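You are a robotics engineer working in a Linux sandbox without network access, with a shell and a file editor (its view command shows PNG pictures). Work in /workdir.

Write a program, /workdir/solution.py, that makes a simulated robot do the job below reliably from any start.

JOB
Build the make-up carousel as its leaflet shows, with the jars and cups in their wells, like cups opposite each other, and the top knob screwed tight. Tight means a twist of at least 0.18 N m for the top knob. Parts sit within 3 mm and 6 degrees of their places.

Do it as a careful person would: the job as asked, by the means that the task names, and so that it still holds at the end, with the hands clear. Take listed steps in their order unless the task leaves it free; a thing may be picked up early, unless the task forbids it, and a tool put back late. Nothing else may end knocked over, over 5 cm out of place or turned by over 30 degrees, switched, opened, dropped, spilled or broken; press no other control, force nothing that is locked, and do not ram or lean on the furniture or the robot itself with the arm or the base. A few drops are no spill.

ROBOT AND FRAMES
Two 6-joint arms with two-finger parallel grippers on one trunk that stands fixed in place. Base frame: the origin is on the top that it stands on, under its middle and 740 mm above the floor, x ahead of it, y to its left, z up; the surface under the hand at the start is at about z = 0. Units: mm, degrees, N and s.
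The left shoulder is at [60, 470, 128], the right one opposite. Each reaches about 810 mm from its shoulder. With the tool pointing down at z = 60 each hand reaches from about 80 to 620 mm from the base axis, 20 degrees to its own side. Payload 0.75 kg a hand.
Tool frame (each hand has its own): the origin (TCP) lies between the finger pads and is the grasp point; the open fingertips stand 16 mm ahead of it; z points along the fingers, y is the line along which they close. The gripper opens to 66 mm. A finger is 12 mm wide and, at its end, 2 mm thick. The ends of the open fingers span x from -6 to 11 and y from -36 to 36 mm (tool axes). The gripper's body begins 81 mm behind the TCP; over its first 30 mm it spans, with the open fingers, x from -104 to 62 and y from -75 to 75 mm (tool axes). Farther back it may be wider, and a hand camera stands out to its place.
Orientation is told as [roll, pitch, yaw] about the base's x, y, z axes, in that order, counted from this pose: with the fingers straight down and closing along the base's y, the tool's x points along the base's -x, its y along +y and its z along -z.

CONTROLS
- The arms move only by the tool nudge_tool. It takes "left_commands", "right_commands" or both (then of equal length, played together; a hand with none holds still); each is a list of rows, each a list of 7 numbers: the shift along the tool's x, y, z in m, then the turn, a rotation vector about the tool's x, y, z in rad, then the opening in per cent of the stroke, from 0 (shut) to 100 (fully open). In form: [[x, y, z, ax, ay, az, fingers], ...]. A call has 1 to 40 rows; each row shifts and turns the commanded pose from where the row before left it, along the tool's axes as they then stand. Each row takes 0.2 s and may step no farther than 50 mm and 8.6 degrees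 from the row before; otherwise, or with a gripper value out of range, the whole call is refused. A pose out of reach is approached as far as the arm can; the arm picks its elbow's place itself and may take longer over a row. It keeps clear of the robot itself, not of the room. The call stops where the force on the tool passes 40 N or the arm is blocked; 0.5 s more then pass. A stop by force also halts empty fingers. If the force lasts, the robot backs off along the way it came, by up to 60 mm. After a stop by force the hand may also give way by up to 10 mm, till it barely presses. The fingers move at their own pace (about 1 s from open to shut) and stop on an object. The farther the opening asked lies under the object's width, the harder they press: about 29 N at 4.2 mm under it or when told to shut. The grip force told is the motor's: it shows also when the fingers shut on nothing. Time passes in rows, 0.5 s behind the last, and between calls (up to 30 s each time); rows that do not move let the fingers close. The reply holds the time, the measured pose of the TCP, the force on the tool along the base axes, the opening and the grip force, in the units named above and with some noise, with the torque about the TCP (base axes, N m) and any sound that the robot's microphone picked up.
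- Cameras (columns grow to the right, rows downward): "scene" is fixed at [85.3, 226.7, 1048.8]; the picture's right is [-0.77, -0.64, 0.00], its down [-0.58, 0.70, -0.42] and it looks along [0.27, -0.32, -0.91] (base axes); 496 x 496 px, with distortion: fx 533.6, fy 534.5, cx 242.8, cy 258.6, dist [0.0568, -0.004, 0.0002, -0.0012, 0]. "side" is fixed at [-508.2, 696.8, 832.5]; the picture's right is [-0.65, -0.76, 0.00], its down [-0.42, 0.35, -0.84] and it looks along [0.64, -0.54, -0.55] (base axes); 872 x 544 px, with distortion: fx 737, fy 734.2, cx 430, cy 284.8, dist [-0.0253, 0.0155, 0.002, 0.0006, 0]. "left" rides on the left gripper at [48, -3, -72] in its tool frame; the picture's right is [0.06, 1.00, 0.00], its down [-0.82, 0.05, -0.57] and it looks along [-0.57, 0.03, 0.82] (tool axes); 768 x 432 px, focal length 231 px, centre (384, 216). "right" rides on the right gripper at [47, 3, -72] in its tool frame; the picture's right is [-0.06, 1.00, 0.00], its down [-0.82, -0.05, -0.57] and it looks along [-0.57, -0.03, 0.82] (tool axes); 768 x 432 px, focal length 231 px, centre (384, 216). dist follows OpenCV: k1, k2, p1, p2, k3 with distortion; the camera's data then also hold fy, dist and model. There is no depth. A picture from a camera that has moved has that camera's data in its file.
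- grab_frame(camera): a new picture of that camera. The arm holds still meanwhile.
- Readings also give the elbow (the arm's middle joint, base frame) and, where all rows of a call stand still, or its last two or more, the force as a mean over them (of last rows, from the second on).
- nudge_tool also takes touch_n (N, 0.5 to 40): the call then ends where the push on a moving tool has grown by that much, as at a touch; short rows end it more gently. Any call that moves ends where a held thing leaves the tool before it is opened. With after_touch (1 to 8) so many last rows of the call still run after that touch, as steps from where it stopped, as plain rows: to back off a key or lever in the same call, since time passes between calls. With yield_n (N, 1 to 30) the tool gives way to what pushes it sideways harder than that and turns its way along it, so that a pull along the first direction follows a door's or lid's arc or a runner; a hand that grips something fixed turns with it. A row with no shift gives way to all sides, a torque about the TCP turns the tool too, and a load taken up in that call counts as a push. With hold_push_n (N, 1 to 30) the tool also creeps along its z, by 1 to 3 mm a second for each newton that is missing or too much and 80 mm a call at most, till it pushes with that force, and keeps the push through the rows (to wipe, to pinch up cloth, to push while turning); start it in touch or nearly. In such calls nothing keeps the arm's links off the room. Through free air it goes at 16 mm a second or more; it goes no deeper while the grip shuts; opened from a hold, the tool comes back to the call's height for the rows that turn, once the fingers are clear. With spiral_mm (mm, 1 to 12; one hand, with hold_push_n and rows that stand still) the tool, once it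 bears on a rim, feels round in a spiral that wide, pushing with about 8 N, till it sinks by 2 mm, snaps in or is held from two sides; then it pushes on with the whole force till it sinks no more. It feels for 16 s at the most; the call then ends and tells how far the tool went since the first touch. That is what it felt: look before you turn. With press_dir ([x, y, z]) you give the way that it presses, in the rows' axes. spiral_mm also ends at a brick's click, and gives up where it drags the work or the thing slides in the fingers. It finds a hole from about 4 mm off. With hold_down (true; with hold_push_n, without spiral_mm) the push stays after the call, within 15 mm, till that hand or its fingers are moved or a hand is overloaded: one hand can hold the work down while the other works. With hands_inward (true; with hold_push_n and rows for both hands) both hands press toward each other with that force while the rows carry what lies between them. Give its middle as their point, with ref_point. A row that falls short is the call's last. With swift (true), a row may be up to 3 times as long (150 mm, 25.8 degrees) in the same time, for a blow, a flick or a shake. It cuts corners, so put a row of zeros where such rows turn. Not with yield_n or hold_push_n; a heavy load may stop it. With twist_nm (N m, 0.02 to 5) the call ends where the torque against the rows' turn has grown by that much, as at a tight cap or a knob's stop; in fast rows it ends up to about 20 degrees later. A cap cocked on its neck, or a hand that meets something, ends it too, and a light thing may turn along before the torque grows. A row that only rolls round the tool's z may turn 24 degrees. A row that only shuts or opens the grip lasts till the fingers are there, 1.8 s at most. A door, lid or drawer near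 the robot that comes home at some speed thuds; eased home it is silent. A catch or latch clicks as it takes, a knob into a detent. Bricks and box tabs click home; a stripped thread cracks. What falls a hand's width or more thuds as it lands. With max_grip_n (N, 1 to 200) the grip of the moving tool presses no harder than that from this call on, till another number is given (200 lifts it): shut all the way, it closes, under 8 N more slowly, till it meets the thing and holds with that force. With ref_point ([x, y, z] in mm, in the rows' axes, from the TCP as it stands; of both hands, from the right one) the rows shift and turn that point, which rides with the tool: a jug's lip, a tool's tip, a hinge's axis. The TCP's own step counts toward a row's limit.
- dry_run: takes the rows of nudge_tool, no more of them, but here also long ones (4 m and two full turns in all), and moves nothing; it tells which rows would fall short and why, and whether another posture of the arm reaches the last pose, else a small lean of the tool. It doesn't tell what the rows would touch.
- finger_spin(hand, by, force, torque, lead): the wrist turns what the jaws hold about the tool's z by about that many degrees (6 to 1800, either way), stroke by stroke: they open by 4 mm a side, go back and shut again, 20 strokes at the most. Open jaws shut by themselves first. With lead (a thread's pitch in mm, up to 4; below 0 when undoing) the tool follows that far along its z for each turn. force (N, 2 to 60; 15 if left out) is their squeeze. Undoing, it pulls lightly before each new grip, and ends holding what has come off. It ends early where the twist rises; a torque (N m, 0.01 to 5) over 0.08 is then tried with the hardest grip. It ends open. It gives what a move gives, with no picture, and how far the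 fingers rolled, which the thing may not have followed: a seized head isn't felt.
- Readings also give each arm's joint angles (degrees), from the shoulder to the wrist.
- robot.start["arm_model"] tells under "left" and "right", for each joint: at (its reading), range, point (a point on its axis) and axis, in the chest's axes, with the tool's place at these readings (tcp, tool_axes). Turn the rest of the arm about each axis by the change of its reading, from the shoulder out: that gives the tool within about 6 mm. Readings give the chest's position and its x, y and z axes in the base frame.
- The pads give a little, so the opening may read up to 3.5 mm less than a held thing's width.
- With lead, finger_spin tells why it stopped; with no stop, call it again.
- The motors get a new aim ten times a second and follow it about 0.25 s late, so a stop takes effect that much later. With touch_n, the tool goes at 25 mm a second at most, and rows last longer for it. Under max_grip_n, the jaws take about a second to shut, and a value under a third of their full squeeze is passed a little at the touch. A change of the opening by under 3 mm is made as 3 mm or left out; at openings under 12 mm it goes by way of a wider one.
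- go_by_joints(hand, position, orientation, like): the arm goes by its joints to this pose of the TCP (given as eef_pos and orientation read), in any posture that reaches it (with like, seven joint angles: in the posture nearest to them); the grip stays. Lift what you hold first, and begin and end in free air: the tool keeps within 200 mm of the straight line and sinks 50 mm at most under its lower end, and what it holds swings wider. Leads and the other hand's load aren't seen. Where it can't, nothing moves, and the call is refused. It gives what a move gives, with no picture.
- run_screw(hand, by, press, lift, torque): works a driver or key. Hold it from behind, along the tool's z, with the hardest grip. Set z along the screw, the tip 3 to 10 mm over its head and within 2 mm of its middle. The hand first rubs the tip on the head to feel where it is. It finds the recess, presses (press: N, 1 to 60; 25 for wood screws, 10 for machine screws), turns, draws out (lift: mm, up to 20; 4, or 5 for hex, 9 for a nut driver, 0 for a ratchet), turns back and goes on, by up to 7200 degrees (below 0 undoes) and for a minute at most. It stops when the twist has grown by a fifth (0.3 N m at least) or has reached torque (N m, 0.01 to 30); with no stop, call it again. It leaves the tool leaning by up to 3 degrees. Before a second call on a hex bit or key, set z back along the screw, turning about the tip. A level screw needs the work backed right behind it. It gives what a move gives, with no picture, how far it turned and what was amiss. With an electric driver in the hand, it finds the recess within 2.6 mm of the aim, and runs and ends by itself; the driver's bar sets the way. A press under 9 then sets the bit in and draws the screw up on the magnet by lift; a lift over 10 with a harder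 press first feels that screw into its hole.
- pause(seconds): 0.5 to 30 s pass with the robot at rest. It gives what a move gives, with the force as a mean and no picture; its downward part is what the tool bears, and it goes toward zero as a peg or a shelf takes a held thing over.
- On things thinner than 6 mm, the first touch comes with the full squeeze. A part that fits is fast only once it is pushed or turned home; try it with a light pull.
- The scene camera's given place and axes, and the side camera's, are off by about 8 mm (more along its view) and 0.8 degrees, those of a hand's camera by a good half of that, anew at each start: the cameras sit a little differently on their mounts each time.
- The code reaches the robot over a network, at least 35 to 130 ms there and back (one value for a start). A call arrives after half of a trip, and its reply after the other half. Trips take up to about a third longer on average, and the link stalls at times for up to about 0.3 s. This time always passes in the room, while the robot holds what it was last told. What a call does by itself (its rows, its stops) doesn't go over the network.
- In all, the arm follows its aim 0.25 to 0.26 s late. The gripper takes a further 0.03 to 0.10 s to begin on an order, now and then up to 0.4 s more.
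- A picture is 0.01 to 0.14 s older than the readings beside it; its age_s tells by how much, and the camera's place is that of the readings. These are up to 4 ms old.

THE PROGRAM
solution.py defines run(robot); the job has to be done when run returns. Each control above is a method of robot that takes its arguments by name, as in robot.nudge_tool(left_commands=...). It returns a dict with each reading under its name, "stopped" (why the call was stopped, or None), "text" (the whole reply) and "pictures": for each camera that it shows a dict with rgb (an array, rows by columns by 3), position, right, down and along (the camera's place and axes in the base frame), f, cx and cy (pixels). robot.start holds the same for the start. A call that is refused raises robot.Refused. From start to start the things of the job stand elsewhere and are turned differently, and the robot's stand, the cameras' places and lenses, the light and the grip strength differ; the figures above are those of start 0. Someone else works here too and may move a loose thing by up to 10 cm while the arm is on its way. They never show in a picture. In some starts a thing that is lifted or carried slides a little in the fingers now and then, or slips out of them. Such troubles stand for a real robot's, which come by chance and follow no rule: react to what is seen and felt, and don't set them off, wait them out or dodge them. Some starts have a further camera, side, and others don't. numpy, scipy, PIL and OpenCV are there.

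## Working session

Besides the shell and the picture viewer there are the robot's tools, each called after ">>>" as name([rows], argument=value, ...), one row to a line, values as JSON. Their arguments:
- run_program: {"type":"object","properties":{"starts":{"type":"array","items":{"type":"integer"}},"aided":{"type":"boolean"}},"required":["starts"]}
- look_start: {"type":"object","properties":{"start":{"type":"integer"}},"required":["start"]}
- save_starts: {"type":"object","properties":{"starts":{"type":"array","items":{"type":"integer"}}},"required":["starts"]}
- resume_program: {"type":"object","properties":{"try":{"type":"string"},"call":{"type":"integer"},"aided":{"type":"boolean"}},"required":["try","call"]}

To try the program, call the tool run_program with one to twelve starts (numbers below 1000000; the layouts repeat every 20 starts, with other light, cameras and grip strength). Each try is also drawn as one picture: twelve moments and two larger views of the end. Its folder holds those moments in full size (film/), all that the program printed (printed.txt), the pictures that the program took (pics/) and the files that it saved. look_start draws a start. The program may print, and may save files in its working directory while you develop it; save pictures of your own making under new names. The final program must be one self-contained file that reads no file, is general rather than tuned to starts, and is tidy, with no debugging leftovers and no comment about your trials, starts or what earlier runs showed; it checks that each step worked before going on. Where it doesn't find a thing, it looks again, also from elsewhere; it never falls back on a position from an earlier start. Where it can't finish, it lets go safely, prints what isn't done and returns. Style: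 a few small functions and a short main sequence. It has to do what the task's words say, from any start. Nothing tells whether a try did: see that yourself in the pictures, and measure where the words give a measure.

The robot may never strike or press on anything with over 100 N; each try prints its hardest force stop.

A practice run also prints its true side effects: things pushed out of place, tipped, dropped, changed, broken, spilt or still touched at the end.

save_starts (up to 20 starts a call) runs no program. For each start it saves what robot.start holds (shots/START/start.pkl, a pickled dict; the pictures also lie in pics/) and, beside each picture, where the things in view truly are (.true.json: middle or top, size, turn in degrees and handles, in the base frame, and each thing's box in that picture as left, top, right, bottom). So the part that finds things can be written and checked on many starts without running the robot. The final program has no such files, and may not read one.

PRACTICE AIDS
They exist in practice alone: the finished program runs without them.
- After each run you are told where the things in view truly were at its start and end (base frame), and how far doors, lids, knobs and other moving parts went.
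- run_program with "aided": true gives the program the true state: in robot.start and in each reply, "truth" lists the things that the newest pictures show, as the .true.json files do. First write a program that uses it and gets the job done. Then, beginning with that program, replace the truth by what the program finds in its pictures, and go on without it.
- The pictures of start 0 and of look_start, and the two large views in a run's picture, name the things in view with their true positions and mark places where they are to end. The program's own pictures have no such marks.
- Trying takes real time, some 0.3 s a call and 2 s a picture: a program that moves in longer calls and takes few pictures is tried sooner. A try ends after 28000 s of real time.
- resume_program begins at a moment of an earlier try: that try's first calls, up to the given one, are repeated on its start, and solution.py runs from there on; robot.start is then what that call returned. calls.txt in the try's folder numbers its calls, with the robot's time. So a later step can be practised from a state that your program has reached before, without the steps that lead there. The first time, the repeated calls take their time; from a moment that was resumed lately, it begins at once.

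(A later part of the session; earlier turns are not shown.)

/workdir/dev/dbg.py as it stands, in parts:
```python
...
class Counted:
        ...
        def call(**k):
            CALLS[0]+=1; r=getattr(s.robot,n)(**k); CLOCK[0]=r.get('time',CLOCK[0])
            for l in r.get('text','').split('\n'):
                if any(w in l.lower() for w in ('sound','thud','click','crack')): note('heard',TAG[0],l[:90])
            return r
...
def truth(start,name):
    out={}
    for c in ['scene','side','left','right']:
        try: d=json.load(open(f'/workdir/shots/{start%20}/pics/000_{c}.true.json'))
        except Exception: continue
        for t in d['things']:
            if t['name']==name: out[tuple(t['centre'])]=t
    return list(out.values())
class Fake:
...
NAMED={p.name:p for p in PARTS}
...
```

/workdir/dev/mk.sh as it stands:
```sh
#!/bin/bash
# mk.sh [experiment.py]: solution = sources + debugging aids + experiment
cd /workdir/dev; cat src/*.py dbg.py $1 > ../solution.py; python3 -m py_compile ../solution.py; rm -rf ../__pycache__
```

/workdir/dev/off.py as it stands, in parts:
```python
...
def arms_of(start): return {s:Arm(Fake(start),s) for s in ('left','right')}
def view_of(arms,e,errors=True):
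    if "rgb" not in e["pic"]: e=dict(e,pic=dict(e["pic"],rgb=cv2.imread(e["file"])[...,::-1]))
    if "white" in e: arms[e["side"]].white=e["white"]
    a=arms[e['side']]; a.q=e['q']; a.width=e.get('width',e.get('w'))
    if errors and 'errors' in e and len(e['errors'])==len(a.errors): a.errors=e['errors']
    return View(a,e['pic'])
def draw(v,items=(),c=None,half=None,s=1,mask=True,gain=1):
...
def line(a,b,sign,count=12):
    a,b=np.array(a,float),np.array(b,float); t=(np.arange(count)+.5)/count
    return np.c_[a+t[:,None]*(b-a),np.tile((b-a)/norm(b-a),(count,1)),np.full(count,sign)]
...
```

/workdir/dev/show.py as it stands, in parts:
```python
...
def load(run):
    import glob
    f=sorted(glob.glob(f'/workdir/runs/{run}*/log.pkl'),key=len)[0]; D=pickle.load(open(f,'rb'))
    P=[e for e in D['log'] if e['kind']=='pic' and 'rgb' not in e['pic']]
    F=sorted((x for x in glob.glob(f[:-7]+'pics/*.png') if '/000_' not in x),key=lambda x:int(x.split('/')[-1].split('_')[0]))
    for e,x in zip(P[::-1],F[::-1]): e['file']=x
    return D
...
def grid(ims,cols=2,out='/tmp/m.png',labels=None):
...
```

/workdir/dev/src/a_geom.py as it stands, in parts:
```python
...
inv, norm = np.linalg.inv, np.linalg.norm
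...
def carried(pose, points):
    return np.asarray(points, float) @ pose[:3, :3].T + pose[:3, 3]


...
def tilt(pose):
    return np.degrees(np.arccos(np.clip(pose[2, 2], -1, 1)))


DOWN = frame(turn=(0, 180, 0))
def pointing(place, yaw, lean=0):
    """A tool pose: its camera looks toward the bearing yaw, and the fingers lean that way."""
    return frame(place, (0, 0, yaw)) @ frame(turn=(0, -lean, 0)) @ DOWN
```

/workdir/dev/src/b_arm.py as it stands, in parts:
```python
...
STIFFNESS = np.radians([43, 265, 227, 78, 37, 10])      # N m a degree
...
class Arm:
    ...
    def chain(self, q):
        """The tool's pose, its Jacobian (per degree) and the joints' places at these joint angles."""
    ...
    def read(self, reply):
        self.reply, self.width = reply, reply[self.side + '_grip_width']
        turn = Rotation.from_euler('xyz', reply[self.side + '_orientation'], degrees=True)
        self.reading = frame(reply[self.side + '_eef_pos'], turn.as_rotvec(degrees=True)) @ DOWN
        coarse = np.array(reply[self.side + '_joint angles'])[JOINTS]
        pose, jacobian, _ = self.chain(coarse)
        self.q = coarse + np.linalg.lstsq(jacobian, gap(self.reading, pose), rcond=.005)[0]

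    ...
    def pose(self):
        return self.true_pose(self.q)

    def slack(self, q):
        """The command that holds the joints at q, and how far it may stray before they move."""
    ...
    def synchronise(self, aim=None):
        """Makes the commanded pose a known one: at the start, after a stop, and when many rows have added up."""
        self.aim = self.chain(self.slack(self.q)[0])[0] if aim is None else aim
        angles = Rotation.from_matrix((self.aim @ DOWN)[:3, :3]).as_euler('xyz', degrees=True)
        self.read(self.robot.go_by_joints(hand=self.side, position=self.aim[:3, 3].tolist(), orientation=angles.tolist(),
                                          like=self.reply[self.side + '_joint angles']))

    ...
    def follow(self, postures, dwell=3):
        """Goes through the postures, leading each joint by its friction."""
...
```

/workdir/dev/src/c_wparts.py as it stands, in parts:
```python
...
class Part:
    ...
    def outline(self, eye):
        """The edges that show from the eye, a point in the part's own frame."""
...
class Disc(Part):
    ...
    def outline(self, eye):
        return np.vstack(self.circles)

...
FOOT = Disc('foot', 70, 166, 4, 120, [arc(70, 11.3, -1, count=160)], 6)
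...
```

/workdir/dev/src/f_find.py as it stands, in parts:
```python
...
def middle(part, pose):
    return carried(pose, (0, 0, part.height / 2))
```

>>> run_program(starts=[1,2])

```text
start 1: the program ran to its end; ended at 1318 s after 734 calls; force stops 0; side effects: none; picture: runs/023_start1/film.png
truly, at the start (base frame, mm): carousel foot middle [390.0, -85.0, 91.0], turned -90.0 degrees; bearing ring middle [170.0, 125.0, 5.0], turned -19.0 degrees; spacer sleeve middle [411.0, 324.0, 16.0], turned 30.0 degrees; collar middle [441.0, 259.0, 13.0], turned 137.0 degrees; large tier middle [425.0, 140.0, 39.0], turned -90.0 degrees; small tier middle [428.0, -301.0, 29.0], turned -4.0 degrees; divider middle [365.0, -435.0, 31.0], turned -90.0 degrees; powder jar middle [289.0, 44.0, 23.0], turned 44.0 degrees; tall cup middle [271.0, -126.0, 27.0], turned 163.0 degrees; divider middle [410.0, -435.0, 31.0], turned -90.0 degrees; powder jar middle [280.0, 110.0, 23.0], turned -90.0 degrees; low cup middle [344.0, -193.0, 21.0], turned 121.0 degrees; divider middle [455.0, -435.0, 31.0], turned -90.0 degrees; powder jar middle [280.0, 175.0, 23.0], turned -90.0 degrees; tall cup middle [251.0, -492.0, 27.0], turned 39.0 degrees; divider middle [500.0, -435.0, 31.0], turned -90.0 degrees
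truly, at the end (base frame, mm): carousel foot middle [162.0, -24.0, 83.0], turned -50.0 degrees; bearing ring middle [162.0, -25.0, 19.0], turned -4.0 degrees; spacer sleeve middle [411.0, 324.0, 16.0], turned 30.0 degrees; collar middle [441.0, 259.0, 13.0], turned 136.0 degrees; large tier middle [162.0, -25.0, 55.0], turned 43.0 degrees; small tier middle [428.0, -301.0, 29.0], turned -4.0 degrees; divider middle [198.0, 9.0, 48.0], turned -137.0 degrees; powder jar middle [289.0, 44.0, 23.0], turned 44.0 degrees; tall cup middle [271.0, -126.0, 27.0], turned 163.0 degrees; divider middle [197.0, -61.0, 48.0], turned -47.0 degrees; powder jar middle [280.0, 110.0, 23.0], turned -90.0 degrees; low cup middle [344.0, -193.0, 21.0], turned 121.0 degrees; divider middle [455.0, -435.0, 31.0], turned -90.0 degrees; powder jar middle [280.0, 175.0, 23.0], turned -90.0 degrees; tall cup middle [251.0, -492.0, 27.0], turned 39.0 degrees; divider middle [500.0, -435.0, 31.0], turned -90.0 degrees
.........................................................................................................................................................................................................................................................................................................................................................................................................................................................................................................................................................................................................................................................................................................................................................................................................................................................................................................................................................................................................................................................................................................................
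SUMMARY t 1318.0 cpu 85 steps 4
354#172 misplaced divider [-0.3 0.5 -3.7 1.5 1.6 -0.4]
387#194 misplaced divider [-0.3 0.4 -3.5 1.5 2.0 0.0]
421#216 misplaced divider [-0.9 0.9 -5.8 2.6 2.1 -0.5]
458#240 misplaced divider [-2.1 -1.3 -3.2 -1.4 2.8 -0.1]
498#265 misplaced divider [-0.7 0.9 -5.4 2.4 2.4 0.0]
537#289 misplaced divider [-0.6 0.8 -5.6 2.6 2.4 -0.4]
537#289 placed divider: the divider could not be built in
724#392 insert divider: the divider does not go into its place
724#392 divider x6
734#397 held divider [-2.8 -0.5 0.4 0.9 -1.0 -0.3] 0.50
883#481 held divider [-0.7 -1.4 0.7 -1.2 -1.6 -0.1] 0.45
897#489 held divider [-1.9 -0.3 0.7 -0.2 0.3 0.2] 0.36
912#497 held divider [0.4 -1.4 0.5 -1.0 -1.0 -0.2] 0.36
938#509 insert divider: the divider does not go into its place
938#509 divider x6
949#514 held divider [0.0 0.1 0.1 -0.1 0.2 -0.0] 0.32
957#519 set down: the divider does not rest where it was put
1057#576 misplaced divider [1.2 -1.2 -4.8 -1.1 -0.4 0.1]
1094#599 misplaced divider [-0.8 0.9 -5.9 2.1 2.6 -0.1]
1134#624 misplaced divider [-0.6 0.7 -4.9 2.6 2.9 -0.4]
1176#650 misplaced divider [-0.8 0.9 -5.8 2.0 2.3 -0.3]
1214#674 misplaced divider [-2.4 -1.1 -4.8 -0.2 3.7 0.0]
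1249#697 misplaced divider [1.5 -1.4 -4.1 0.1 0.6 0.0]
1249#697 placed divider: the divider could not be built in
1300#731 rearrange divider [339.7 427.4 4.4] 97.77
1300#731 survey: no hand can get at the divider

start 2: the program ran to its end; ended at 787 s after 403 calls; force stops 1, the hardest at 40 N; side effects: none; picture: runs/023_start2/film.png
truly, at the start (base frame, mm): carousel foot middle [412.0, 37.0, 91.0], turned -179.0 degrees; bearing ring middle [179.0, 251.0, 5.0], turned -167.0 degrees; spacer sleeve middle [440.0, 419.0, 16.0], turned -111.0 degrees; collar middle [272.0, 105.0, 13.0], turned 170.0 degrees; large tier middle [425.0, 240.0, 39.0], turned -90.0 degrees; small tier middle [440.0, -185.0, 29.0], turned -90.0 degrees; divider middle [365.0, -335.0, 31.0], turned -90.0 degrees; powder jar middle [302.0, -64.0, 23.0], turned -102.0 degrees; tall cup middle [372.0, -79.0, 27.0], turned 154.0 degrees; divider middle [410.0, -335.0, 31.0], turned -90.0 degrees; powder jar middle [279.0, 185.0, 23.0], turned -139.0 degrees; low cup middle [333.0, -184.0, 21.0], turned -106.0 degrees; divider middle [455.0, -335.0, 31.0], turned -90.0 degrees; powder jar middle [280.0, 275.0, 23.0], turned -90.0 degrees; tall cup middle [256.0, -313.0, 27.0], turned -180.0 degrees; divider middle [500.0, -335.0, 31.0], turned -90.0 degrees
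truly, at the end (base frame, mm): carousel foot middle [159.0, -28.0, 83.0], turned 158.0 degrees; bearing ring middle [177.0, 251.0, 5.0], turned -166.0 degrees; spacer sleeve middle [440.0, 419.0, 16.0], turned -111.0 degrees; collar middle [272.0, 105.0, 13.0], turned 170.0 degrees; large tier middle [425.0, 240.0, 39.0], turned -90.0 degrees; small tier middle [440.0, -185.0, 29.0], turned -90.0 degrees; divider middle [365.0, -335.0, 31.0], turned -90.0 degrees; powder jar middle [302.0, -64.0, 23.0], turned -102.0 degrees; tall cup middle [372.0, -79.0, 27.0], turned 154.0 degrees; divider middle [410.0, -335.0, 31.0], turned -90.0 degrees; powder jar middle [279.0, 185.0, 23.0], turned -139.0 degrees; low cup middle [333.0, -184.0, 21.0], turned -106.0 degrees; divider middle [455.0, -335.0, 31.0], turned -90.0 degrees; powder jar middle [280.0, 275.0, 23.0], turned -90.0 degrees; tall cup middle [256.0, -313.0, 27.0], turned -180.0 degrees; divider middle [500.0, -335.0, 31.0], turned -90.0 degrees
tal(260,-309,8) low(119,-249,0) low(337,-180,8) jar(279,276,8) jar(279,187,8) jar(304,-61,8) kno(290,18,8) sle(438,423,8) col(272,106,8) jar(229,389,16/89)
 plan bearing ring -1.01 0 cpu 1.16
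 pick bearing ring left [176.3 252.0 0.0] tilt 0.00 lean 0.00 yaw -60.01 t 746.00
   sight #394 [0.3 -1.1 -1.2 0.0 0.0 0.0] 0.84 1.00
   settle 1 [-0.1 0.9 -0.5]
   sight #397 [0.0 -0.0 0.0 0.1 0.1 0.0] 0.80 1.00
   move [-0.7 0.4 0.8] [-0.7 1.0 -0.5]
   grip 45.20 32.40
!! 778#399 pick bearing ring: the fingers did not get the bearing ring
Trouble: the fingers did not get the bearing ring.
Not done: large tier, small tier, divider, bearing ring, tall cup, low cup, powder jar, top knob, spacer sleeve, collar, tightening the knob.



................................................................................................................................................................................................................................................................................................................................................................................................................................................................................................................................................................................................................................................................................................................................................................................................................................................................................................................................................................................................................................................................................................................................................................................................................................................
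SUMMARY t 786.8 cpu 126 steps 2
203#89 set down: the left arm was stopped: stopped in row 7 (left hand): the force on the tool passed its limit at 40 N (the re
343#164 pick bearing ring: the fingers did not get the bearing ring
429#211 pick bearing ring: the fingers did not get the bearing ring
517#258 pick bearing ring: the fingers did not get the bearing ring
605#305 pick bearing ring: the fingers did not get the bearing ring
691#352 pick bearing ring: the fingers did not get the bearing ring
778#399 pick bearing ring: the fingers did not get the bearing ring
```

```bash
cd /workdir; head -120 runs/023_start1/printed.txt | cut -c1-170; echo; head -32 runs/023_start2/printed.txt | cut -c1-420
```

```text
STEP 0  call 2 t 2.10
calibrated 20 0.33
survey 24 pictures [244.5 -502.5] [523.5 334.5] lar(423,140,8) sma(427,-300,8) foo(389,-84,8) div(365,-433,11) div(410,-434,11) div(455,-434,11) div(499,-433,11) rin(168,
 pick foot right [389.1 -84.4 8.0] tilt 0.00 lean 0.00 yaw 40.00 t 141.70
   sight #78 [-0.0 0.3 0.2 -0.0 0.0 0.0] 0.96 0.96
   settle 1 [0.4 -0.0 0.8]
   sight #81 [0.3 -0.1 -0.2 -0.1 0.0 0.0] 0.96 0.85
   move [-0.1 -0.2 0.2] [-3.2 -2.1 -1.6]
   grip 7.60 25.00
 set down [162.0 -24.0 0.0]
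   held 7.6 #88 [-0.0 0.2 -0.1 -0.2 0.0 -0.0] 0.93 0.72
   move [-0.1 1.2 0.3] [0.9 0.6 -7.0]
   move [-0.2 0.0 1.2] [-0.4 0.1 3.0]
   sight #93 [-0.2 -0.3 -1.0 -0.0 0.2 0.0] 0.78 0.92
STEP 1 bearing ring call 93 t 197.60
 plan bearing ring -1.27 0 cpu 1.00
 pick bearing ring left [168.1 124.6 0.0] tilt 0.00 lean 0.00 yaw -79.99 t 197.60
   sight #100 [0.0 -0.4 -0.7 0.1 -0.1 0.0] 0.85 1.00
   settle 1 [0.2 1.0 0.5]
   sight #103 [0.1 0.0 -0.1 0.0 -0.1 0.0] 0.90 1.00
   move [-0.4 0.6 -0.0] [1.3 -0.2 -0.9]
   grip 46.80 25.60
 insert [161.5 -24.7 13.0] yaw -80.09
   held 46.8 #110 [-0.2 -0.3 0.1 -0.2 -0.4 0.0] 0.83 0.81
   base #110 [-0.0 -0.3 0.8 0.0 0.1 0.0] 0.94 0.72
   settle 1 [0.1 -0.3 0.1]
   move [0.4 -0.1 -2.0] [-0.6 1.6 -1.7]
   move [-0.0 -0.6 2.9] [-0.4 -2.2 0.0]
   base #116 [-0.1 -0.0 0.1 0.1 0.2 0.0] 0.87 1.00
   seated #116 [0.2 -1.0 -0.9 -4.7 -0.3 0.0] 0.92 1.00
STEP 2 large tier call 116 t 241.90
 plan large tier -8.05 0 cpu 0.22
   base #120 [-0.3 0.0 -1.5 0.1 0.3 0.0] 0.94 1.00
 pick large tier left [423.3 140.6 8.0] tilt 0.00 lean 0.00 yaw -39.80 t 249.60
   sight #124 [0.3 -0.2 -0.3 0.1 -0.0 -0.1] 0.91 0.82
   settle 1 [0.3 -0.8 0.8]
   sight #127 [-0.1 0.2 0.3 0.1 0.1 0.1] 0.88 0.74
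   move [0.9 -0.7 0.5] [1.4 -1.7 -0.1]
   grip 25.20 24.70
 insert [161.1 -25.0 22.5] yaw -0.07
   held 25.2 #134 [0.4 0.3 0.4 0.1 -0.0 -0.0] 0.84 0.64
   base #134 [0.0 0.0 0.0 0.0 0.0 0.0] 0.00 0.00
   settle 7 [0.9 0.3 -0.1]
   move [1.0 -1.2 -1.5] [1.1 -6.0 0.4]
   move [0.4 -1.0 2.5] [0.4 0.3 -0.9]
   base #146 [3.1 -1.1 1.2 -0.0 -0.0 -0.0] 0.15 1.00
   seated #146 [0.3 -0.9 1.3 -0.1 -0.0 0.3] 0.83 0.98
STEP 3 divider call 146 t 300.50
 plan divider -2.79 0 cpu 0.32
 pick divider right [365.1 -433.7 11.0] tilt 0.00 lean 10.00 yaw 90.07 t 300.50
   sight #153 [0.0 -0.6 -1.6 -0.1 -0.0 0.1] 0.96 1.00
   settle 1 [-0.1 -0.1 0.7]
   sight #156 [0.2 0.2 -0.6 -0.0 -0.0 0.1] 0.75 1.00
   move [-0.6 0.5 -0.3] [0.3 1.0 0.2]
   grip 2.90 25.00
 insert [193.6 -63.8 26.5] yaw -49.90
   held 2.9 #164 [1.5 -1.1 -0.1 -0.6 0.4 0.0] 0.71 0.46
   base #164 [-0.1 0.8 1.1 -0.1 -0.1 0.0] 0.79 0.53
   settle 1 [0.1 0.3 0.1]
   move [-0.1 0.5 0.9] [-1.1 -0.5 -0.9]
   move [0.3 -0.4 0.5] [-1.4 -2.8 -0.9]
   move [0.4 -0.2 0.6] [-0.9 -1.9 -1.1]
   move [1.3 0.4 2.0] [0.3 -1.5 0.9]
   base #172 [0.1 1.7 0.0 0.0 0.1 0.2] 0.80 0.53
   seated #172 [-0.3 0.5 -3.7 1.5 1.6 -0.4] 1.00 1.00
!! 354#172 misplaced divider [-0.3 0.5 -3.7 1.5 1.6 -0.4]
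 plan divider -3.36 0 cpu 0.12
 pick divider right [193.4 -60.7 23.8] tilt 2.19 lean 10.00 yaw -49.90 t 354.30
   sight #176 [-0.5 0.0 -1.1 0.9 0.3 0.1] 0.94 1.00
   settle 1 [-0.7 0.1 0.2]
   sight #179 [0.4 0.1 0.4 -0.6 -0.4 0.0] 0.88 1.00
   move [0.8 0.3 -0.1] [-0.1 -2.1 -0.4]
   grip 2.90 25.20
 insert [193.8 -61.2 27.6] yaw -49.16
   held 2.9 #186 [-0.8 1.4 0.4 -0.1 0.7 -0.1] 0.92 0.50
   base #186 [-0.2 -0.6 0.3 -0.0 0.1 2.1] 0.78 0.54
   settle 1 [-0.2 0.3 0.4]
   move [0.3 0.7 0.2] [-0.2 -0.2 -0.2]
   move [-0.1 1.4 -0.1] [0.5 1.4 0.6]
   move [-0.1 0.7 0.2] [-0.3 -0.1 -0.2]
   move [0.2 0.7 0.1] [0.0 -0.5 -0.2]
   base #194 [0.9 -0.0 -0.1 -0.1 0.0 0.4] 0.84 0.52
   seated #194 [-0.3 0.4 -3.5 1.5 2.0 0.0] 1.00 1.00
!! 387#194 misplaced divider [-0.3 0.4 -3.5 1.5 2.0 0.0]
 plan divider -3.42 0 cpu 0.12
 pick divider right [195.9 -59.9 24.3] tilt 2.54 lean 10.00 yaw -46.93 t 387.80
   sight #198 [-0.9 0.9 -1.5 1.1 0.9 -0.2] 0.88 1.00
   settle 1 [-0.7 0.8 1.0]
   sight #201 [0.3 -0.5 0.8 -1.0 -1.2 0.2] 0.88 1.00
   move [0.5 -0.0 -0.2] [0.7 1.2 -1.0]
   grip 2.90 24.60
 insert [196.1 -60.4 27.7] yaw -47.01
   held 2.9 #208 [-0.9 1.1 0.6 -0.2 1.0 -0.3] 0.85 0.50
   base #208 [-0.5 0.3 -0.1 0.0 0.1 0.5] 0.79 0.54
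   settle 1 [-0.2 -0.3 -0.3]
   move [-0.5 0.3 0.8] [-0.9 -1.0 -0.8]
   move [-0.5 0.5 0.1] [-0.7 0.7 -0.8]
   move [-0.0 -0.2 0.7] [-1.4 -1.1 -0.3]
   move [-0.2 -0.2 0.7] [-0.2 -1.2 -0.7]
   base #216 [0.4 -1.1 0.1 -0.2 0.1 0.2] 0.83 0.51
   seated #216 [-0.9 0.9 -5.8 2.6 2.1 -0.5] 1.00 1.00
!! 421#216 misplaced divider [-0.9 0.9 -5.8 2.6 2.1 -0.5]
 plan divider -3.30 0 cpu 0.12
 pick divider right [195.6 -59.8 22.0] tilt 3.34 lean 10.00 yaw -46.66 t 421.20
   sight #220 [-0.1 0.7 -0.1 -0.3 0.1 0.4] 0.96 1.00
   settle 1 [0.2 0.8 0.8]
   sight #223 [0.8 -1.2 1.1 -1.6 -1.6 -0.1] 0.92 1.00
   move [-0.5 0.5 0.4] [-1.2 -0.3 -1.3]
   grip 2.90 25.10
 insert [196.5 -60.7 27.8] yaw -46.39
   held 2.9 #230 [-0.3 -0.6 0.2 -0.3 0.4 -0.6] 0.96 0.46
   base #230 [-0.5 0.5 0.0 0.0 0.0 -0.5] 0.77 0.56
   settle 3 [0.0 0.0 -0.1]
   move [0.1 -0.2 0.1] [-1.6 -0.6 -1.4]
   move [0.6 -0.8 0.2] [-1.2 -3.2 -1.4]
   move [0.1 0.5 0.4] [-1.1 -0.1 -0.9]
   move [0.8 -1.0 0.8] [-1.1 -2.5 0.1]
   base #240 [0.5 0.3 0.2 -0.1 0.1 -0.2] 0.82 0.51
   seated #240 [-2.1 -1.3 -3.2 -1.4 2.8 -0.1] 1.00 1.00
!! 458#240 misplaced divider [-2.1 -1.3 -3.2 -1.4 2.8 -0.1]

STEP 0  call 2 t 1.70
calibrated 22 0.44
survey 24 pictures [247.5 -397.5] [526.5 436.5] lar(424,243,8) sma(442,-180,8) foo(413,40,8) div(504,-329,11) div(459,-330,11) div(369,-330,11) div(414,-330,11) rin(179,252,0) tal(260,-309,8) tal(374,-74,8) low(336,-180,8) low(119,-250,0) jar(279,187,8) jar(304,-60,8) jar(279,277,8) kno(290,18,8) sle(438,422,8) col(272,107,8) jar(229,389,16/91)
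 pick foot left [413.1 40.6 8.0] tilt 0.00 lean 12.00 yaw -60.00 t 145.70
   sight #81 [0.1 -0.6 0.2 0.1 0.1 -0.0] 0.96 0.70
   settle 1 [0.1 0.1 0.7]
   sight #84 [-0.3 0.0 -0.2 0.1 0.1 0.0] 0.96 0.71
   move [0.5 0.2 0.3] [-0.4 1.2 -0.6]
   grip 7.50 33.50
 set down [162.0 -24.0 0.0]
!! 203#89 set down: the left arm was stopped: stopped in row 7 (left hand): the force on the tool passed its limit at 40 N (the re
Trouble: the left arm was stopped: stopped in row 7 (left hand): the force on the tool passed its limit at 40 N (the readings are from after the stop); the commanded pose is now the measured one.
 set down [162.0 -96.0 0.0]
   held 7.5 #94 [0.6 -0.4 0.3 -0.2 0.9 0.0] 0.95 0.59
   move [1.9 -2.7 -3.1] [0.2 -1.0 -7.6]
   move [2.8 -1.3 2.4] [1.0 -4.0 -2.3]
   sight #99 [-2.2 2.3 -0.8 0.0 0.1 -0.0] 0.87 0.61
survey 12 pictures [247.5 -397.5] [526.5 436.5] lar(424,243,8) sma(442,-180,8) foo(164,-95,0) div(459,-330,11) div(414,-330,11) div(369,-331,11) div(504,-330,11) rin(178,252,0) tal(261,-309,8) tal(374,-75,8) low(336,-180,8) low(120,-251,0) jar(279,186,8) jar(279,277,8) jar(304,-61,8) kno(290,18,8) sle(438,422,8) col(272,106,8) jar(229,389,16/91)
 pick foot right [164.6 -95.7 0.0] tilt 0.00 lean 0.00 yaw 80.00 t 271.70
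   sight #137 [-0.3 0.2 -1.2 -0.0 0.2 0.0] 0.85 0.99
   settle 1 [-0.4 0.6 0.2]
   sight #140 [0.6 0.4 0.5 -0.1 0.2 0.0] 0.88 0.88
   move [-1.3 -0.1 0.7] [0.2 -0.8 -1.2]
   grip 7.50 32.90
 set down [162.0 -24.0 0.0]
   held 7.5 #147 [0.2 -0.5 0.2 -0.8 0.6 -0.0] 0.90 0.74
   move [0.6 0.9 0.6] [0.3 1.7 -5.8]
   move [1.7 0.5 0.7] [-0.9 -1.9 -3.9]
   sight #152 [-1.7 -2.6 -1.1 -0.0 0.1 0.0] 0.80 1.00
STEP 1 bearing ring call 152 t 319.90
 plan bearing ring -1.01 0 cpu 1.04
 pick bearing ring left [178.7 252.1 0.0] tilt 0.00 lean 0.00 yaw -60.00 t 319.90
```

```bash
cd /workdir/dev; cat > pv.py <<'E'
"""pv.py run call[:half[:scale]] ...: pictures with the logged fits (red: fit, cyan: guess)"""
import sys
from off import *
def pv(run,calls,half=(130,100),s=3,cols=2,outl=True):
    D=load(run); A=arms_of(D['start']); ims=[]
    for c in calls:
        e=[e for e in D['log'] if e['kind']=='pic' and e['call']==c][0]; v=view_of(A,e); items=[]
        for f in e['fits'][-1:]:
            p=NAMED[f['part']]
            items+=[(p.outline(carried(inv(T),v.pose[:3,3])),T) for T in (f['pose'],f['guess'])]
        ctr=middle(p,f['pose']) if e['fits'] else None
        ims.append(draw(v,items*outl,ctr,half,s,mask=False) if ctr is not None and half else draw(v,items*outl,mask=False))
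    grid(ims,cols,labels=calls)
if __name__=='__main__':
    a=sys.argv; pv(a[1],[int(x) for x in a[2].split(',')],*[eval(x) for x in a[3:]])
E
python3 pv.py 023_start1 172,216,146,164 '(130,100)' 3; python3 - <<'E'
from off import *
D=load('023_start2')
for e in D['log']:
    if e['kind']=='move' and 86<=e['call']<=89:
        A=arms_of(D['start']); a=A[e['side']]; print(e['call'],e['q0'],e['q'],e['force'],a.chain(e['q'])[0][:3,3])
        if e['call']>=87:
            for c in e['commands']: T=a.chain(c)[0]; print('   ',c,T[:3,3],round(tilt(T@DOWN)))
E
```

```text
86 [ 49.4  33.7  57.9   4.5  76.6 -10.3] [ 49.5  33.7  58.    4.5  76.2 -10.3] [2.8, -4.4, 0.2] [411.3  36.2 141.5]
87 [ 49.5  33.7  58.    4.5  76.2 -10.3] [ 49.4  33.5  52.7   4.3  80.7 -10.2] [-2.0, 3.4, -8.7] [413.1  35.3 170.4]
    [ 49.5  31.   55.3   4.5  76.9 -10.1] [414.1  32.5 182.8] 17
    [ 49.5  31.3  54.2   4.5  78.1 -10.1] [414.   32.6 185.7] 17
    [ 49.5  31.8  52.9   4.5  79.3 -10. ] [414.   32.7 187.7] 17
    [49.5 32.3 51.6  4.4 80.5 -9.9] [414.1  32.6 189.6] 16
    [49.5 32.3 51.6  4.4 80.5 -9.9] [414.1  32.6 189.6] 16
    [49.5 32.3 51.6  4.4 80.5 -9.9] [414.1  32.6 189.6] 16
    [49.5 32.3 51.6  4.4 80.5 -9.9] [414.1  32.6 189.6] 16
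    [ 49.5  31.6  52.    4.5  80.3 -10. ] [413.2  33.5 194.2] 17
89 [ 49.4  33.5  52.7   4.3  80.7 -10.2] [56.1 32.5 55.3  4.  83.2 -8.2] [-2.0, 3.0, -7.5] [351.6  12.4 163.8]
    [49.4 33.4 45.2  4.3 85.5 -9.8] [415.6  32.4 213.7] 17
    [49.4 34.2 41.2  4.3 88.7 -9.7] [414.9  33.  227. ] 17
    [52.  28.5 47.7  4.1 86.  -9.3] [386.2  29.8 244.9] 18
    [54.6 25.8 52.3  4.  84.3 -8.7] [361.   23.4 243.9] 18
    [57.3 23.6 56.   3.8 82.8 -8.1] [335.8  17.1 242.7] 18
    [60.  21.8 58.9  3.7 81.8 -7.3] [310.4  10.8 242. ] 18
    [62.9 20.4 61.2  3.5 81.  -6.5] [285.1   4.5 241.5] 18
    [65.8 19.3 63.   3.3 80.4 -5.5] [259.7  -1.6 241.1] 18
    [68.8 18.5 64.2  3.1 80.1 -4.6] [234.2  -7.8 240.9] 18
    [71.8 18.  65.   2.9 79.9 -3.5] [208.8 -13.9 240.8] 17
    [74.8 17.8 65.2  2.7 80.  -2.5] [183.2 -19.4 240.7] 17
    [77.9 20.  65.3  2.5 79.7 -1.5] [158.8 -29.6 221.6] 15
    [77.8 19.  64.9  2.6 79.9 -1.6] [158.8 -28.3 232.4] 16
```

View /tmp/m.png

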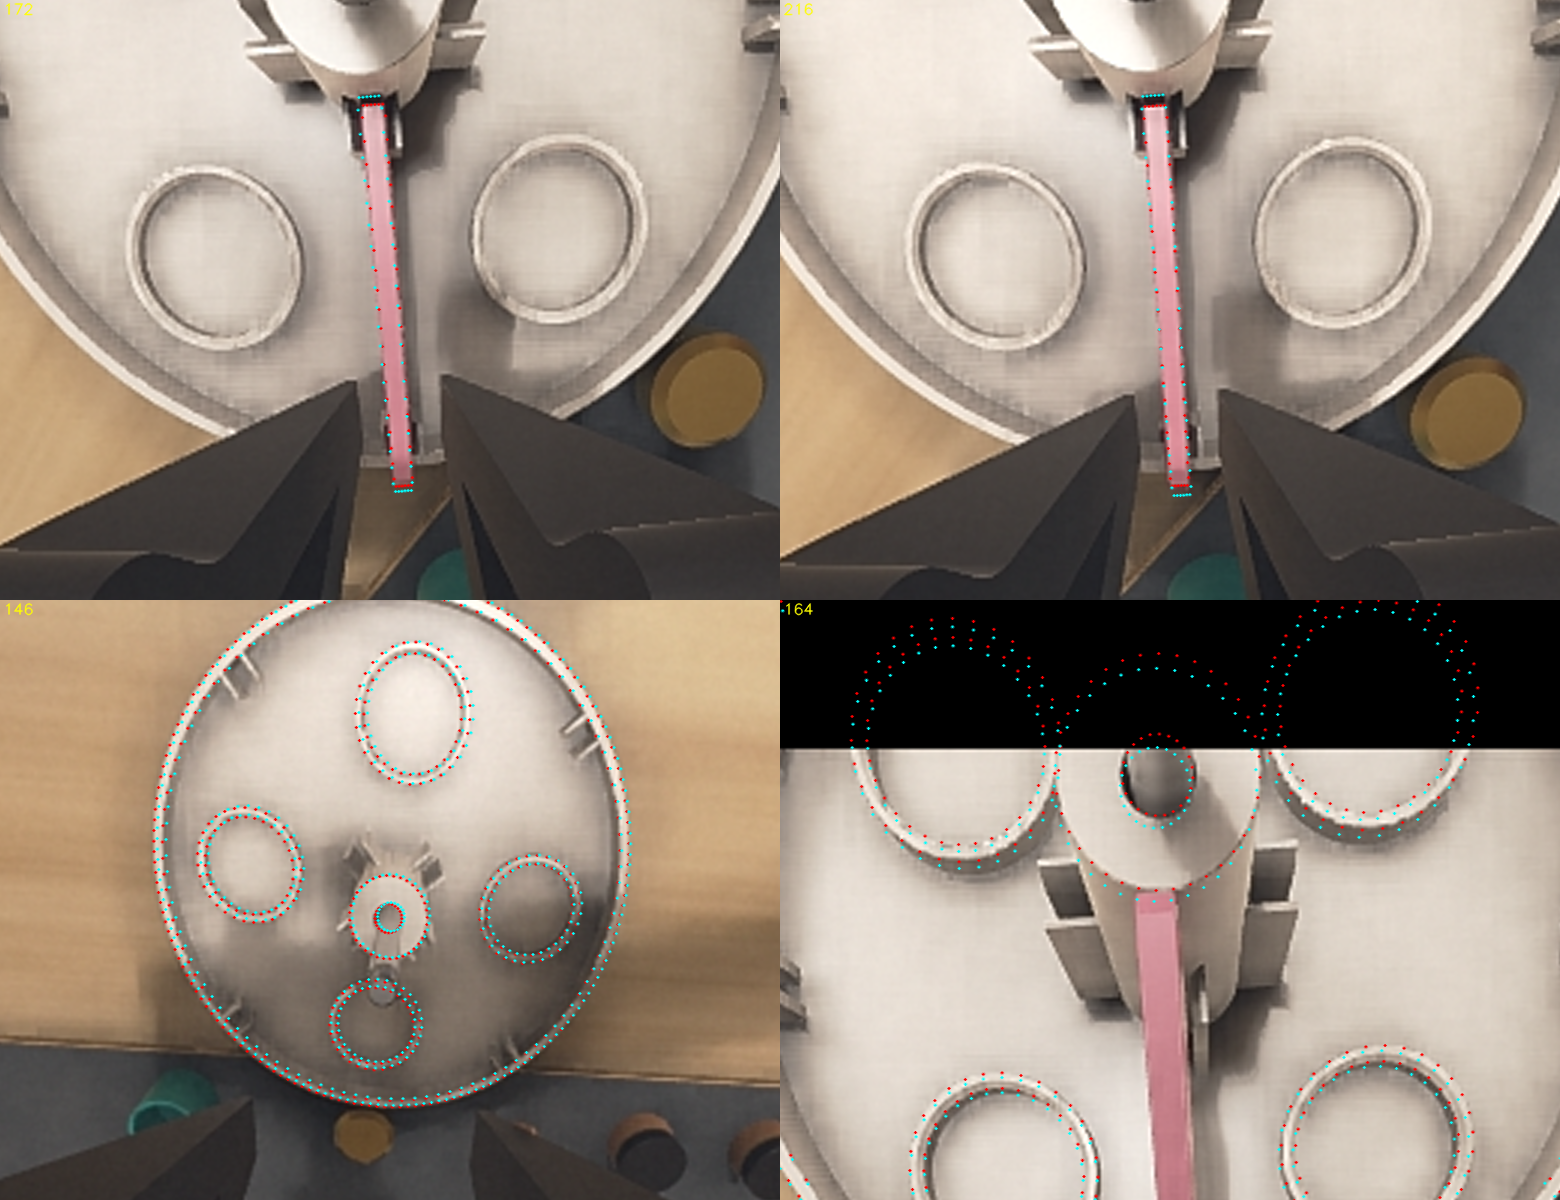

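```bash
cd /workdir/dev; python3 - <<'E'
from off import *
print(truth(1,'divider')[0], truth(1,'carousel foot')[0])
E
cat > e8.py <<'E'
def run(robot):
    D=pickle.load(open('/workdir/runs/023_start2/log.pkl','rb')); a=Arm(Fake(D['start']),'left'); a.robot=robot; a.read(robot.start)
    e=[e for e in D['log'] if e['kind']=='pic' and e['side']=='left' and e['call']<88][-1]; a.errors=e['errors']; a.part=FOOT; a.opening=0; a.synchronise()
    def go(T,pace,name):
        try: Arm.follow(a,a.line(T,pace)); print(name,pace,'ok',a.q,a.reply['left_contact_force'])
        except Trouble as t: print(name,pace,'STOP',a.q,a.reply['left_contact_force']); Arm.follow(a,a.line(T,6))
    far,near=pointing((414,33,205),-60,12),pointing((250,0,205),-70,12)
    go(far,8,'up')
    for pace in (10,15,20,28,28): go(near,pace,'in'); go(far,pace,'out')
    far=pointing((450,0,205),-60,24); near=pointing((250,0,205),-70,24); go(far,8,'far')
    for pace in (10,15,20,28): go(near,pace,'in'); go(far,pace,'out')
    far=pointing((425,20,205),-60,0); near=pointing((250,0,205),-70,0); go(far,8,'far')
    for pace in (10,15,20,28): go(near,pace,'in'); go(far,pace,'out')
E
./mk.sh e8.py
```

```text
{'name': 'divider', 'centre': [365.0, -435.0, 31.0], 'size': [72.0, 4.0, 40.0], 'yaw': -90.0, 'tilt': 0, 'foot_top_z': [11.0, 51.0], 'box': [148, 134, 229, 153]} {'name': 'carousel foot', 'centre': [390.0, -85.0, 91.0], 'size': [140.0, 140.0, 166.0], 'yaw': -90.0, 'tilt': 0, 'foot_top_z': [8.0, 174.0], 'box': [434, 59, 601, 198]}
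```

>>> resume_program(try="023_start2", call=87)

```text
start 2: the program crashed; ended at 260 s after 22 calls; force stops 0; side effects: cz foot is still touched; picture: runs/024_start2/film.png
truly, at the start (base frame, mm): carousel foot middle [412.0, 37.0, 91.0], turned -179.0 degrees; bearing ring middle [179.0, 251.0, 5.0], turned -167.0 degrees; spacer sleeve middle [440.0, 419.0, 16.0], turned -111.0 degrees; collar middle [272.0, 105.0, 13.0], turned 170.0 degrees; large tier middle [425.0, 240.0, 39.0], turned -90.0 degrees; small tier middle [440.0, -185.0, 29.0], turned -90.0 degrees; divider middle [365.0, -335.0, 31.0], turned -90.0 degrees; powder jar middle [302.0, -64.0, 23.0], turned -102.0 degrees; tall cup middle [372.0, -79.0, 27.0], turned 154.0 degrees; divider middle [410.0, -335.0, 31.0], turned -90.0 degrees; powder jar middle [279.0, 185.0, 23.0], turned -139.0 degrees; low cup middle [333.0, -184.0, 21.0], turned -106.0 degrees; divider middle [455.0, -335.0, 31.0], turned -90.0 degrees; powder jar middle [280.0, 275.0, 23.0], turned -90.0 degrees; tall cup middle [256.0, -313.0, 27.0], turned -180.0 degrees; divider middle [500.0, -335.0, 31.0], turned -90.0 degrees
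truly, at the end (base frame, mm): carousel foot middle [333.0, 15.0, 96.0], turned -173.0 degrees; bearing ring middle [179.0, 251.0, 5.0], turned -167.0 degrees; spacer sleeve middle [440.0, 419.0, 16.0], turned -111.0 degrees; collar middle [272.0, 105.0, 13.0], turned 170.0 degrees; large tier middle [425.0, 240.0, 39.0], turned -90.0 degrees; small tier middle [440.0, -185.0, 29.0], turned -90.0 degrees; divider middle [365.0, -335.0, 31.0], turned -90.0 degrees; powder jar middle [292.0, -67.0, 23.0], turned -78.0 degrees; tall cup middle [372.0, -79.0, 27.0], turned 154.0 degrees; divider middle [410.0, -335.0, 31.0], turned -90.0 degrees; powder jar middle [279.0, 185.0, 23.0], turned -139.0 degrees; low cup middle [333.0, -184.0, 21.0], turned -106.0 degrees; divider middle [455.0, -335.0, 31.0], turned -90.0 degrees; powder jar middle [280.0, 275.0, 23.0], turned -90.0 degrees; tall cup middle [256.0, -313.0, 27.0], turned -180.0 degrees; divider middle [500.0, -335.0, 31.0], turned -90.0 degrees
[4.2, -5.3, -4.2]
!! 0#0 : the left arm was stopped: stopped in row 4 (left hand): the arm was blocked; the commanded pose is now the mea
in 28 STOP [54.1 37.1 50.8  4.1 86.  -7.9] [-2.0, 3.7, -7.8]
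!! 0#0 : the left arm was stopped: stopped in row 15 (left hand): the arm was blocked; the commanded pose is now the me
Traceback (most recent call last):
  File "solution.py", line 1420, in go
    try: Arm.follow(a,a.line(T,pace)); print(name,pace,'ok',a.q,a.reply['left_contact_force'])
         ~~~~~~~~~~^^^^^^^^^^^^^^^^^^
  File "solution.py", line 211, in follow
    self.play(commands + commands[-1:] * dwell + [middle])
    ~~~~~~~~~^^^^^^^^^^^^^^^^^^^^^^^^^^^^^^^^^^^^^^^^^^^^^
  File "solution.py", line 1310, in <lambda>
    h=lambda *a,**k: g(f,*a,**k)
                     ~^^^^^^^^^^
  File "solution.py", line 1316, in _
    try: f(self,commands,**k)
         ~^^^^^^^^^^^^^^^^^^^
  File "solution.py", line 188, in play
    raise Trouble(f'the {self.side} arm was stopped: {reason}')
<run_path>.Trouble: the left arm was stopped: stopped in row 4 (left hand): the arm was blocked; the commanded pose is now the measured one

During handling of the above exception, another exception occurred:

Traceback (most recent call last):
  File "solution.py", line 1424, in run
    for pace in (10,15,20,28,28): go(near,pace,'in'); go(far,pace,'out')
                                  ~~^^^^^^^^^^^^^^^^
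  File "solution.py", line 1421, in go
    except Trouble as t: print(name,pace,'STOP',a.q,a.reply['left_contact_force']); Arm.follow(a,a.line(T,6))
                                                                                    ~~~~~~~~~~^^^^^^^^^^^^^^^
  File "solution.py", line 211, in follow
    self.play(commands + commands[-1:] * dwell + [middle])
    ~~~~~~~~~^^^^^^^^^^^^^^^^^^^^^^^^^^^^^^^^^^^^^^^^^^^^^
  File "solution.py", line 1310, in <lambda>
    h=lambda *a,**k: g(f,*a,**k)
                     ~^^^^^^^^^^
  File "solution.py", line 1316, in _
    try: f(self,commands,**k)
         ~^^^^^^^^^^^^^^^^^^^
  File "solution.py", line 188, in play
    raise Trouble(f'the {self.side} arm was stopped: {reason}')
<run_path>.Trouble: the left arm was stopped: stopped in row 15 (left hand): the arm was blocked; the commanded pose is now the measured one
```

```bash
cd /workdir/dev; head -14 ../runs/024_start2/printed.txt | cut -c1-200; cat ../runs/024_start2/calls.txt | tail -24 | tr '\n' ';'; python3 - <<'E'
from off import *
# shoulder torque (model) against lag, over all logged moves with the foot
for run in ('023_start1','023_start2'):
    D=load(run); A=arms_of(D['start'])
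    for e in D['log']:
        if e['kind']=='move' and e['part']=='foot':
            a=A[e['side']]; a.part=FOOT; c=e['commands'][-1]; sag=e['q']-a.slack(e['q'])[0]
            print(run,e['call'],e['side'],e['q'][1:3],'lag',(e['q']-c)[1:5],'model',sag[1:5],'Nm',(sag*STIFFNESS)[1].round(1))
E
```

```text
up 8 ok [49.6 36.7 39.1  4.4 91.6 -9.3] [-3.7, 4.0, -8.5]
!! 0#0 : the left arm was stopped: stopped in row 6 (left hand): the arm was blocked; the commanded pose is now the mea
in 10 STOP [53.6 36.2 50.3  4.  86.2 -7.5] [-1.1, 1.8, -8.2]
out 10 ok [49.7 37.6 39.   4.5 91.6 -9.2] [0.3, -0.3, -7.2]
!! 0#0 : the left arm was stopped: stopped in row 5 (left hand): the arm was blocked; the commanded pose is now the mea
in 15 STOP [54.6 36.4 51.2  4.  85.7 -7.4] [2.3, -2.4, -6.9]
out 15 ok [49.6 37.2 39.1  4.5 91.2 -9.5] [3.5, -5.7, -3.7]
!! 0#0 : the left arm was stopped: stopped in row 5 (left hand): the arm was blocked; the commanded pose is now the mea
in 20 STOP [54.8 36.1 51.9  4.  85.6 -7.4] [-1.3, 2.6, -7.9]
out 20 ok [49.5 37.1 38.7  4.6 91.7 -9.3] [5.1, -4.9, -3.4]
!! 0#0 : the left arm was stopped: stopped in row 4 (left hand): the arm was blocked; the commanded pose is now the mea
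in 28 STOP [55.1 36.3 52.2  4.3 85.1 -7.6] [4.1, -5.4, -5.6]
out 28 ok [49.5 37.5 37.8  4.5 92.1 -9.3] [4.2, -5.3, -4.2]
!! 0#0 : the left arm was stopped: stopped in row 4 (left hand): the arm was blocked; the commanded pose is now the mea
86 198.7 s nudge_tool;87 200.9 s nudge_tool;88 201.7 s go_by_joints;89 204.2 s nudge_tool;90 206.0 s nudge_tool;91 206.9 s go_by_joints;92 213.2 s nudge_tool;93 218.2 s nudge_tool;94 219.9 s nudge_tool;95 220.7 s go_by_joints;96 226.8 s nudge_tool;97 230.6 s nudge_tool;98 232.1 s nudge_tool;99 233.0 s go_by_joints;100 239.1 s nudge_tool;101 242.3 s nudge_tool;102 243.7 s nudge_tool;103 244.6 s go_by_joints;104 250.7 s nudge_tool;105 253.4 s nudge_tool;106 254.8 s nudge_tool;107 255.6 s go_by_joints;108 259.3 s nudge_tool;109 260.1 s go_by_joints;023_start1 84 right [32.8 53.7] lag [ 1.8  0.5 -0.   0.2] model [ 2.   1.1  0.  -0. ] Nm 9.1
023_start1 85 right [21.4 64.9] lag [ 2.   0.4 -0.   0.3] model [ 1.7  1.1  0.  -0. ] Nm 8.0
023_start1 87 right [21.8 76.4] lag [ 1.8  0.9 -0.1 -0.1] model [ 1.7  1.1  0.  -0. ] Nm 8.0
023_start1 89 right [21.6 77.9] lag [ 1.8  0.8 -0.1 -0.1] model [ 1.7  1.1  0.  -0. ] Nm 8.0
023_start1 90 right [21.9 78.6] lag [ 1.2  0.2 -0.1  0.5] model [ 1.7  1.1  0.  -0. ] Nm 8.0
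023_start1 91 right [21.8 78.4] lag [ 1.6  0.8 -0.1 -0.1] model [ 1.7  1.1  0.  -0. ] Nm 8.0
023_start2 87 left [33.5 52.7] lag [ 2.   0.7 -0.2  0.4] model [ 2.1  1.2 -0.1  0.6] Nm 9.5
023_start2 89 left [32.5 55.3] lag [13.5 -9.6  1.3  3.3] model [ 2.   1.2 -0.1  0.4] Nm 9.3
023_start2 90 left [38.7 26.9] lag [ 1.7  0.7 -0.2  0.3] model [ 2.   1.1 -0.1  0.5] Nm 9.5
023_start2 91 left [41.8 28.7] lag [1.5 0.4 0.1 0.5] model [ 2.2  1.2 -0.1  0.7] Nm 10.0
023_start2 93 left [39.4 49. ] lag [ 3.2  1.5  0.  -0.2] model [ 2.2  1.2 -0.1  0.6] Nm 10.0
023_start2 95 left [38.8 49.9] lag [ 2.8  1.   0.  -0.1] model [ 2.2  1.2 -0.   0.6] Nm 10.0
023_start2 96 left [38.2 51.1] lag [ 1.5  0.4 -0.  -0.1] model [ 2.1  1.2 -0.   0.6] Nm 9.9
023_start2 97 left [38.2 50.2] lag [ 2.2  0.3 -0.   0.5] model [ 2.2  1.2 -0.   0.7] Nm 10.0
023_start2 143 right [ 6.8 94.9] lag [1.4 0.7 0.1 0.1] model [ 1.4  1.1  0.  -0.1] Nm 6.4
023_start2 144 right [19.  67.2] lag [1.  0.9 0.  0.4] model [ 1.7  1.1  0.  -0.1] Nm 7.8
023_start2 146 right [20.1 78.3] lag [1.5 1.2 0.  0. ] model [ 1.7  1.1  0.  -0.1] Nm 7.8
023_start2 148 right [19.6 80.4] lag [ 1.7  0.8  0.1 -0. ] model [ 1.7  1.1  0.  -0. ] Nm 7.8
023_start2 149 right [19.7 81.5] lag [ 1.   0.5  0.  -0.1] model [ 1.7  1.1  0.  -0. ] Nm 7.8
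023_start2 150 right [19.8 81.1] lag [ 1.6  0.6 -0.   0.1] model [ 1.7  1.1  0.  -0. ] Nm 7.8
```

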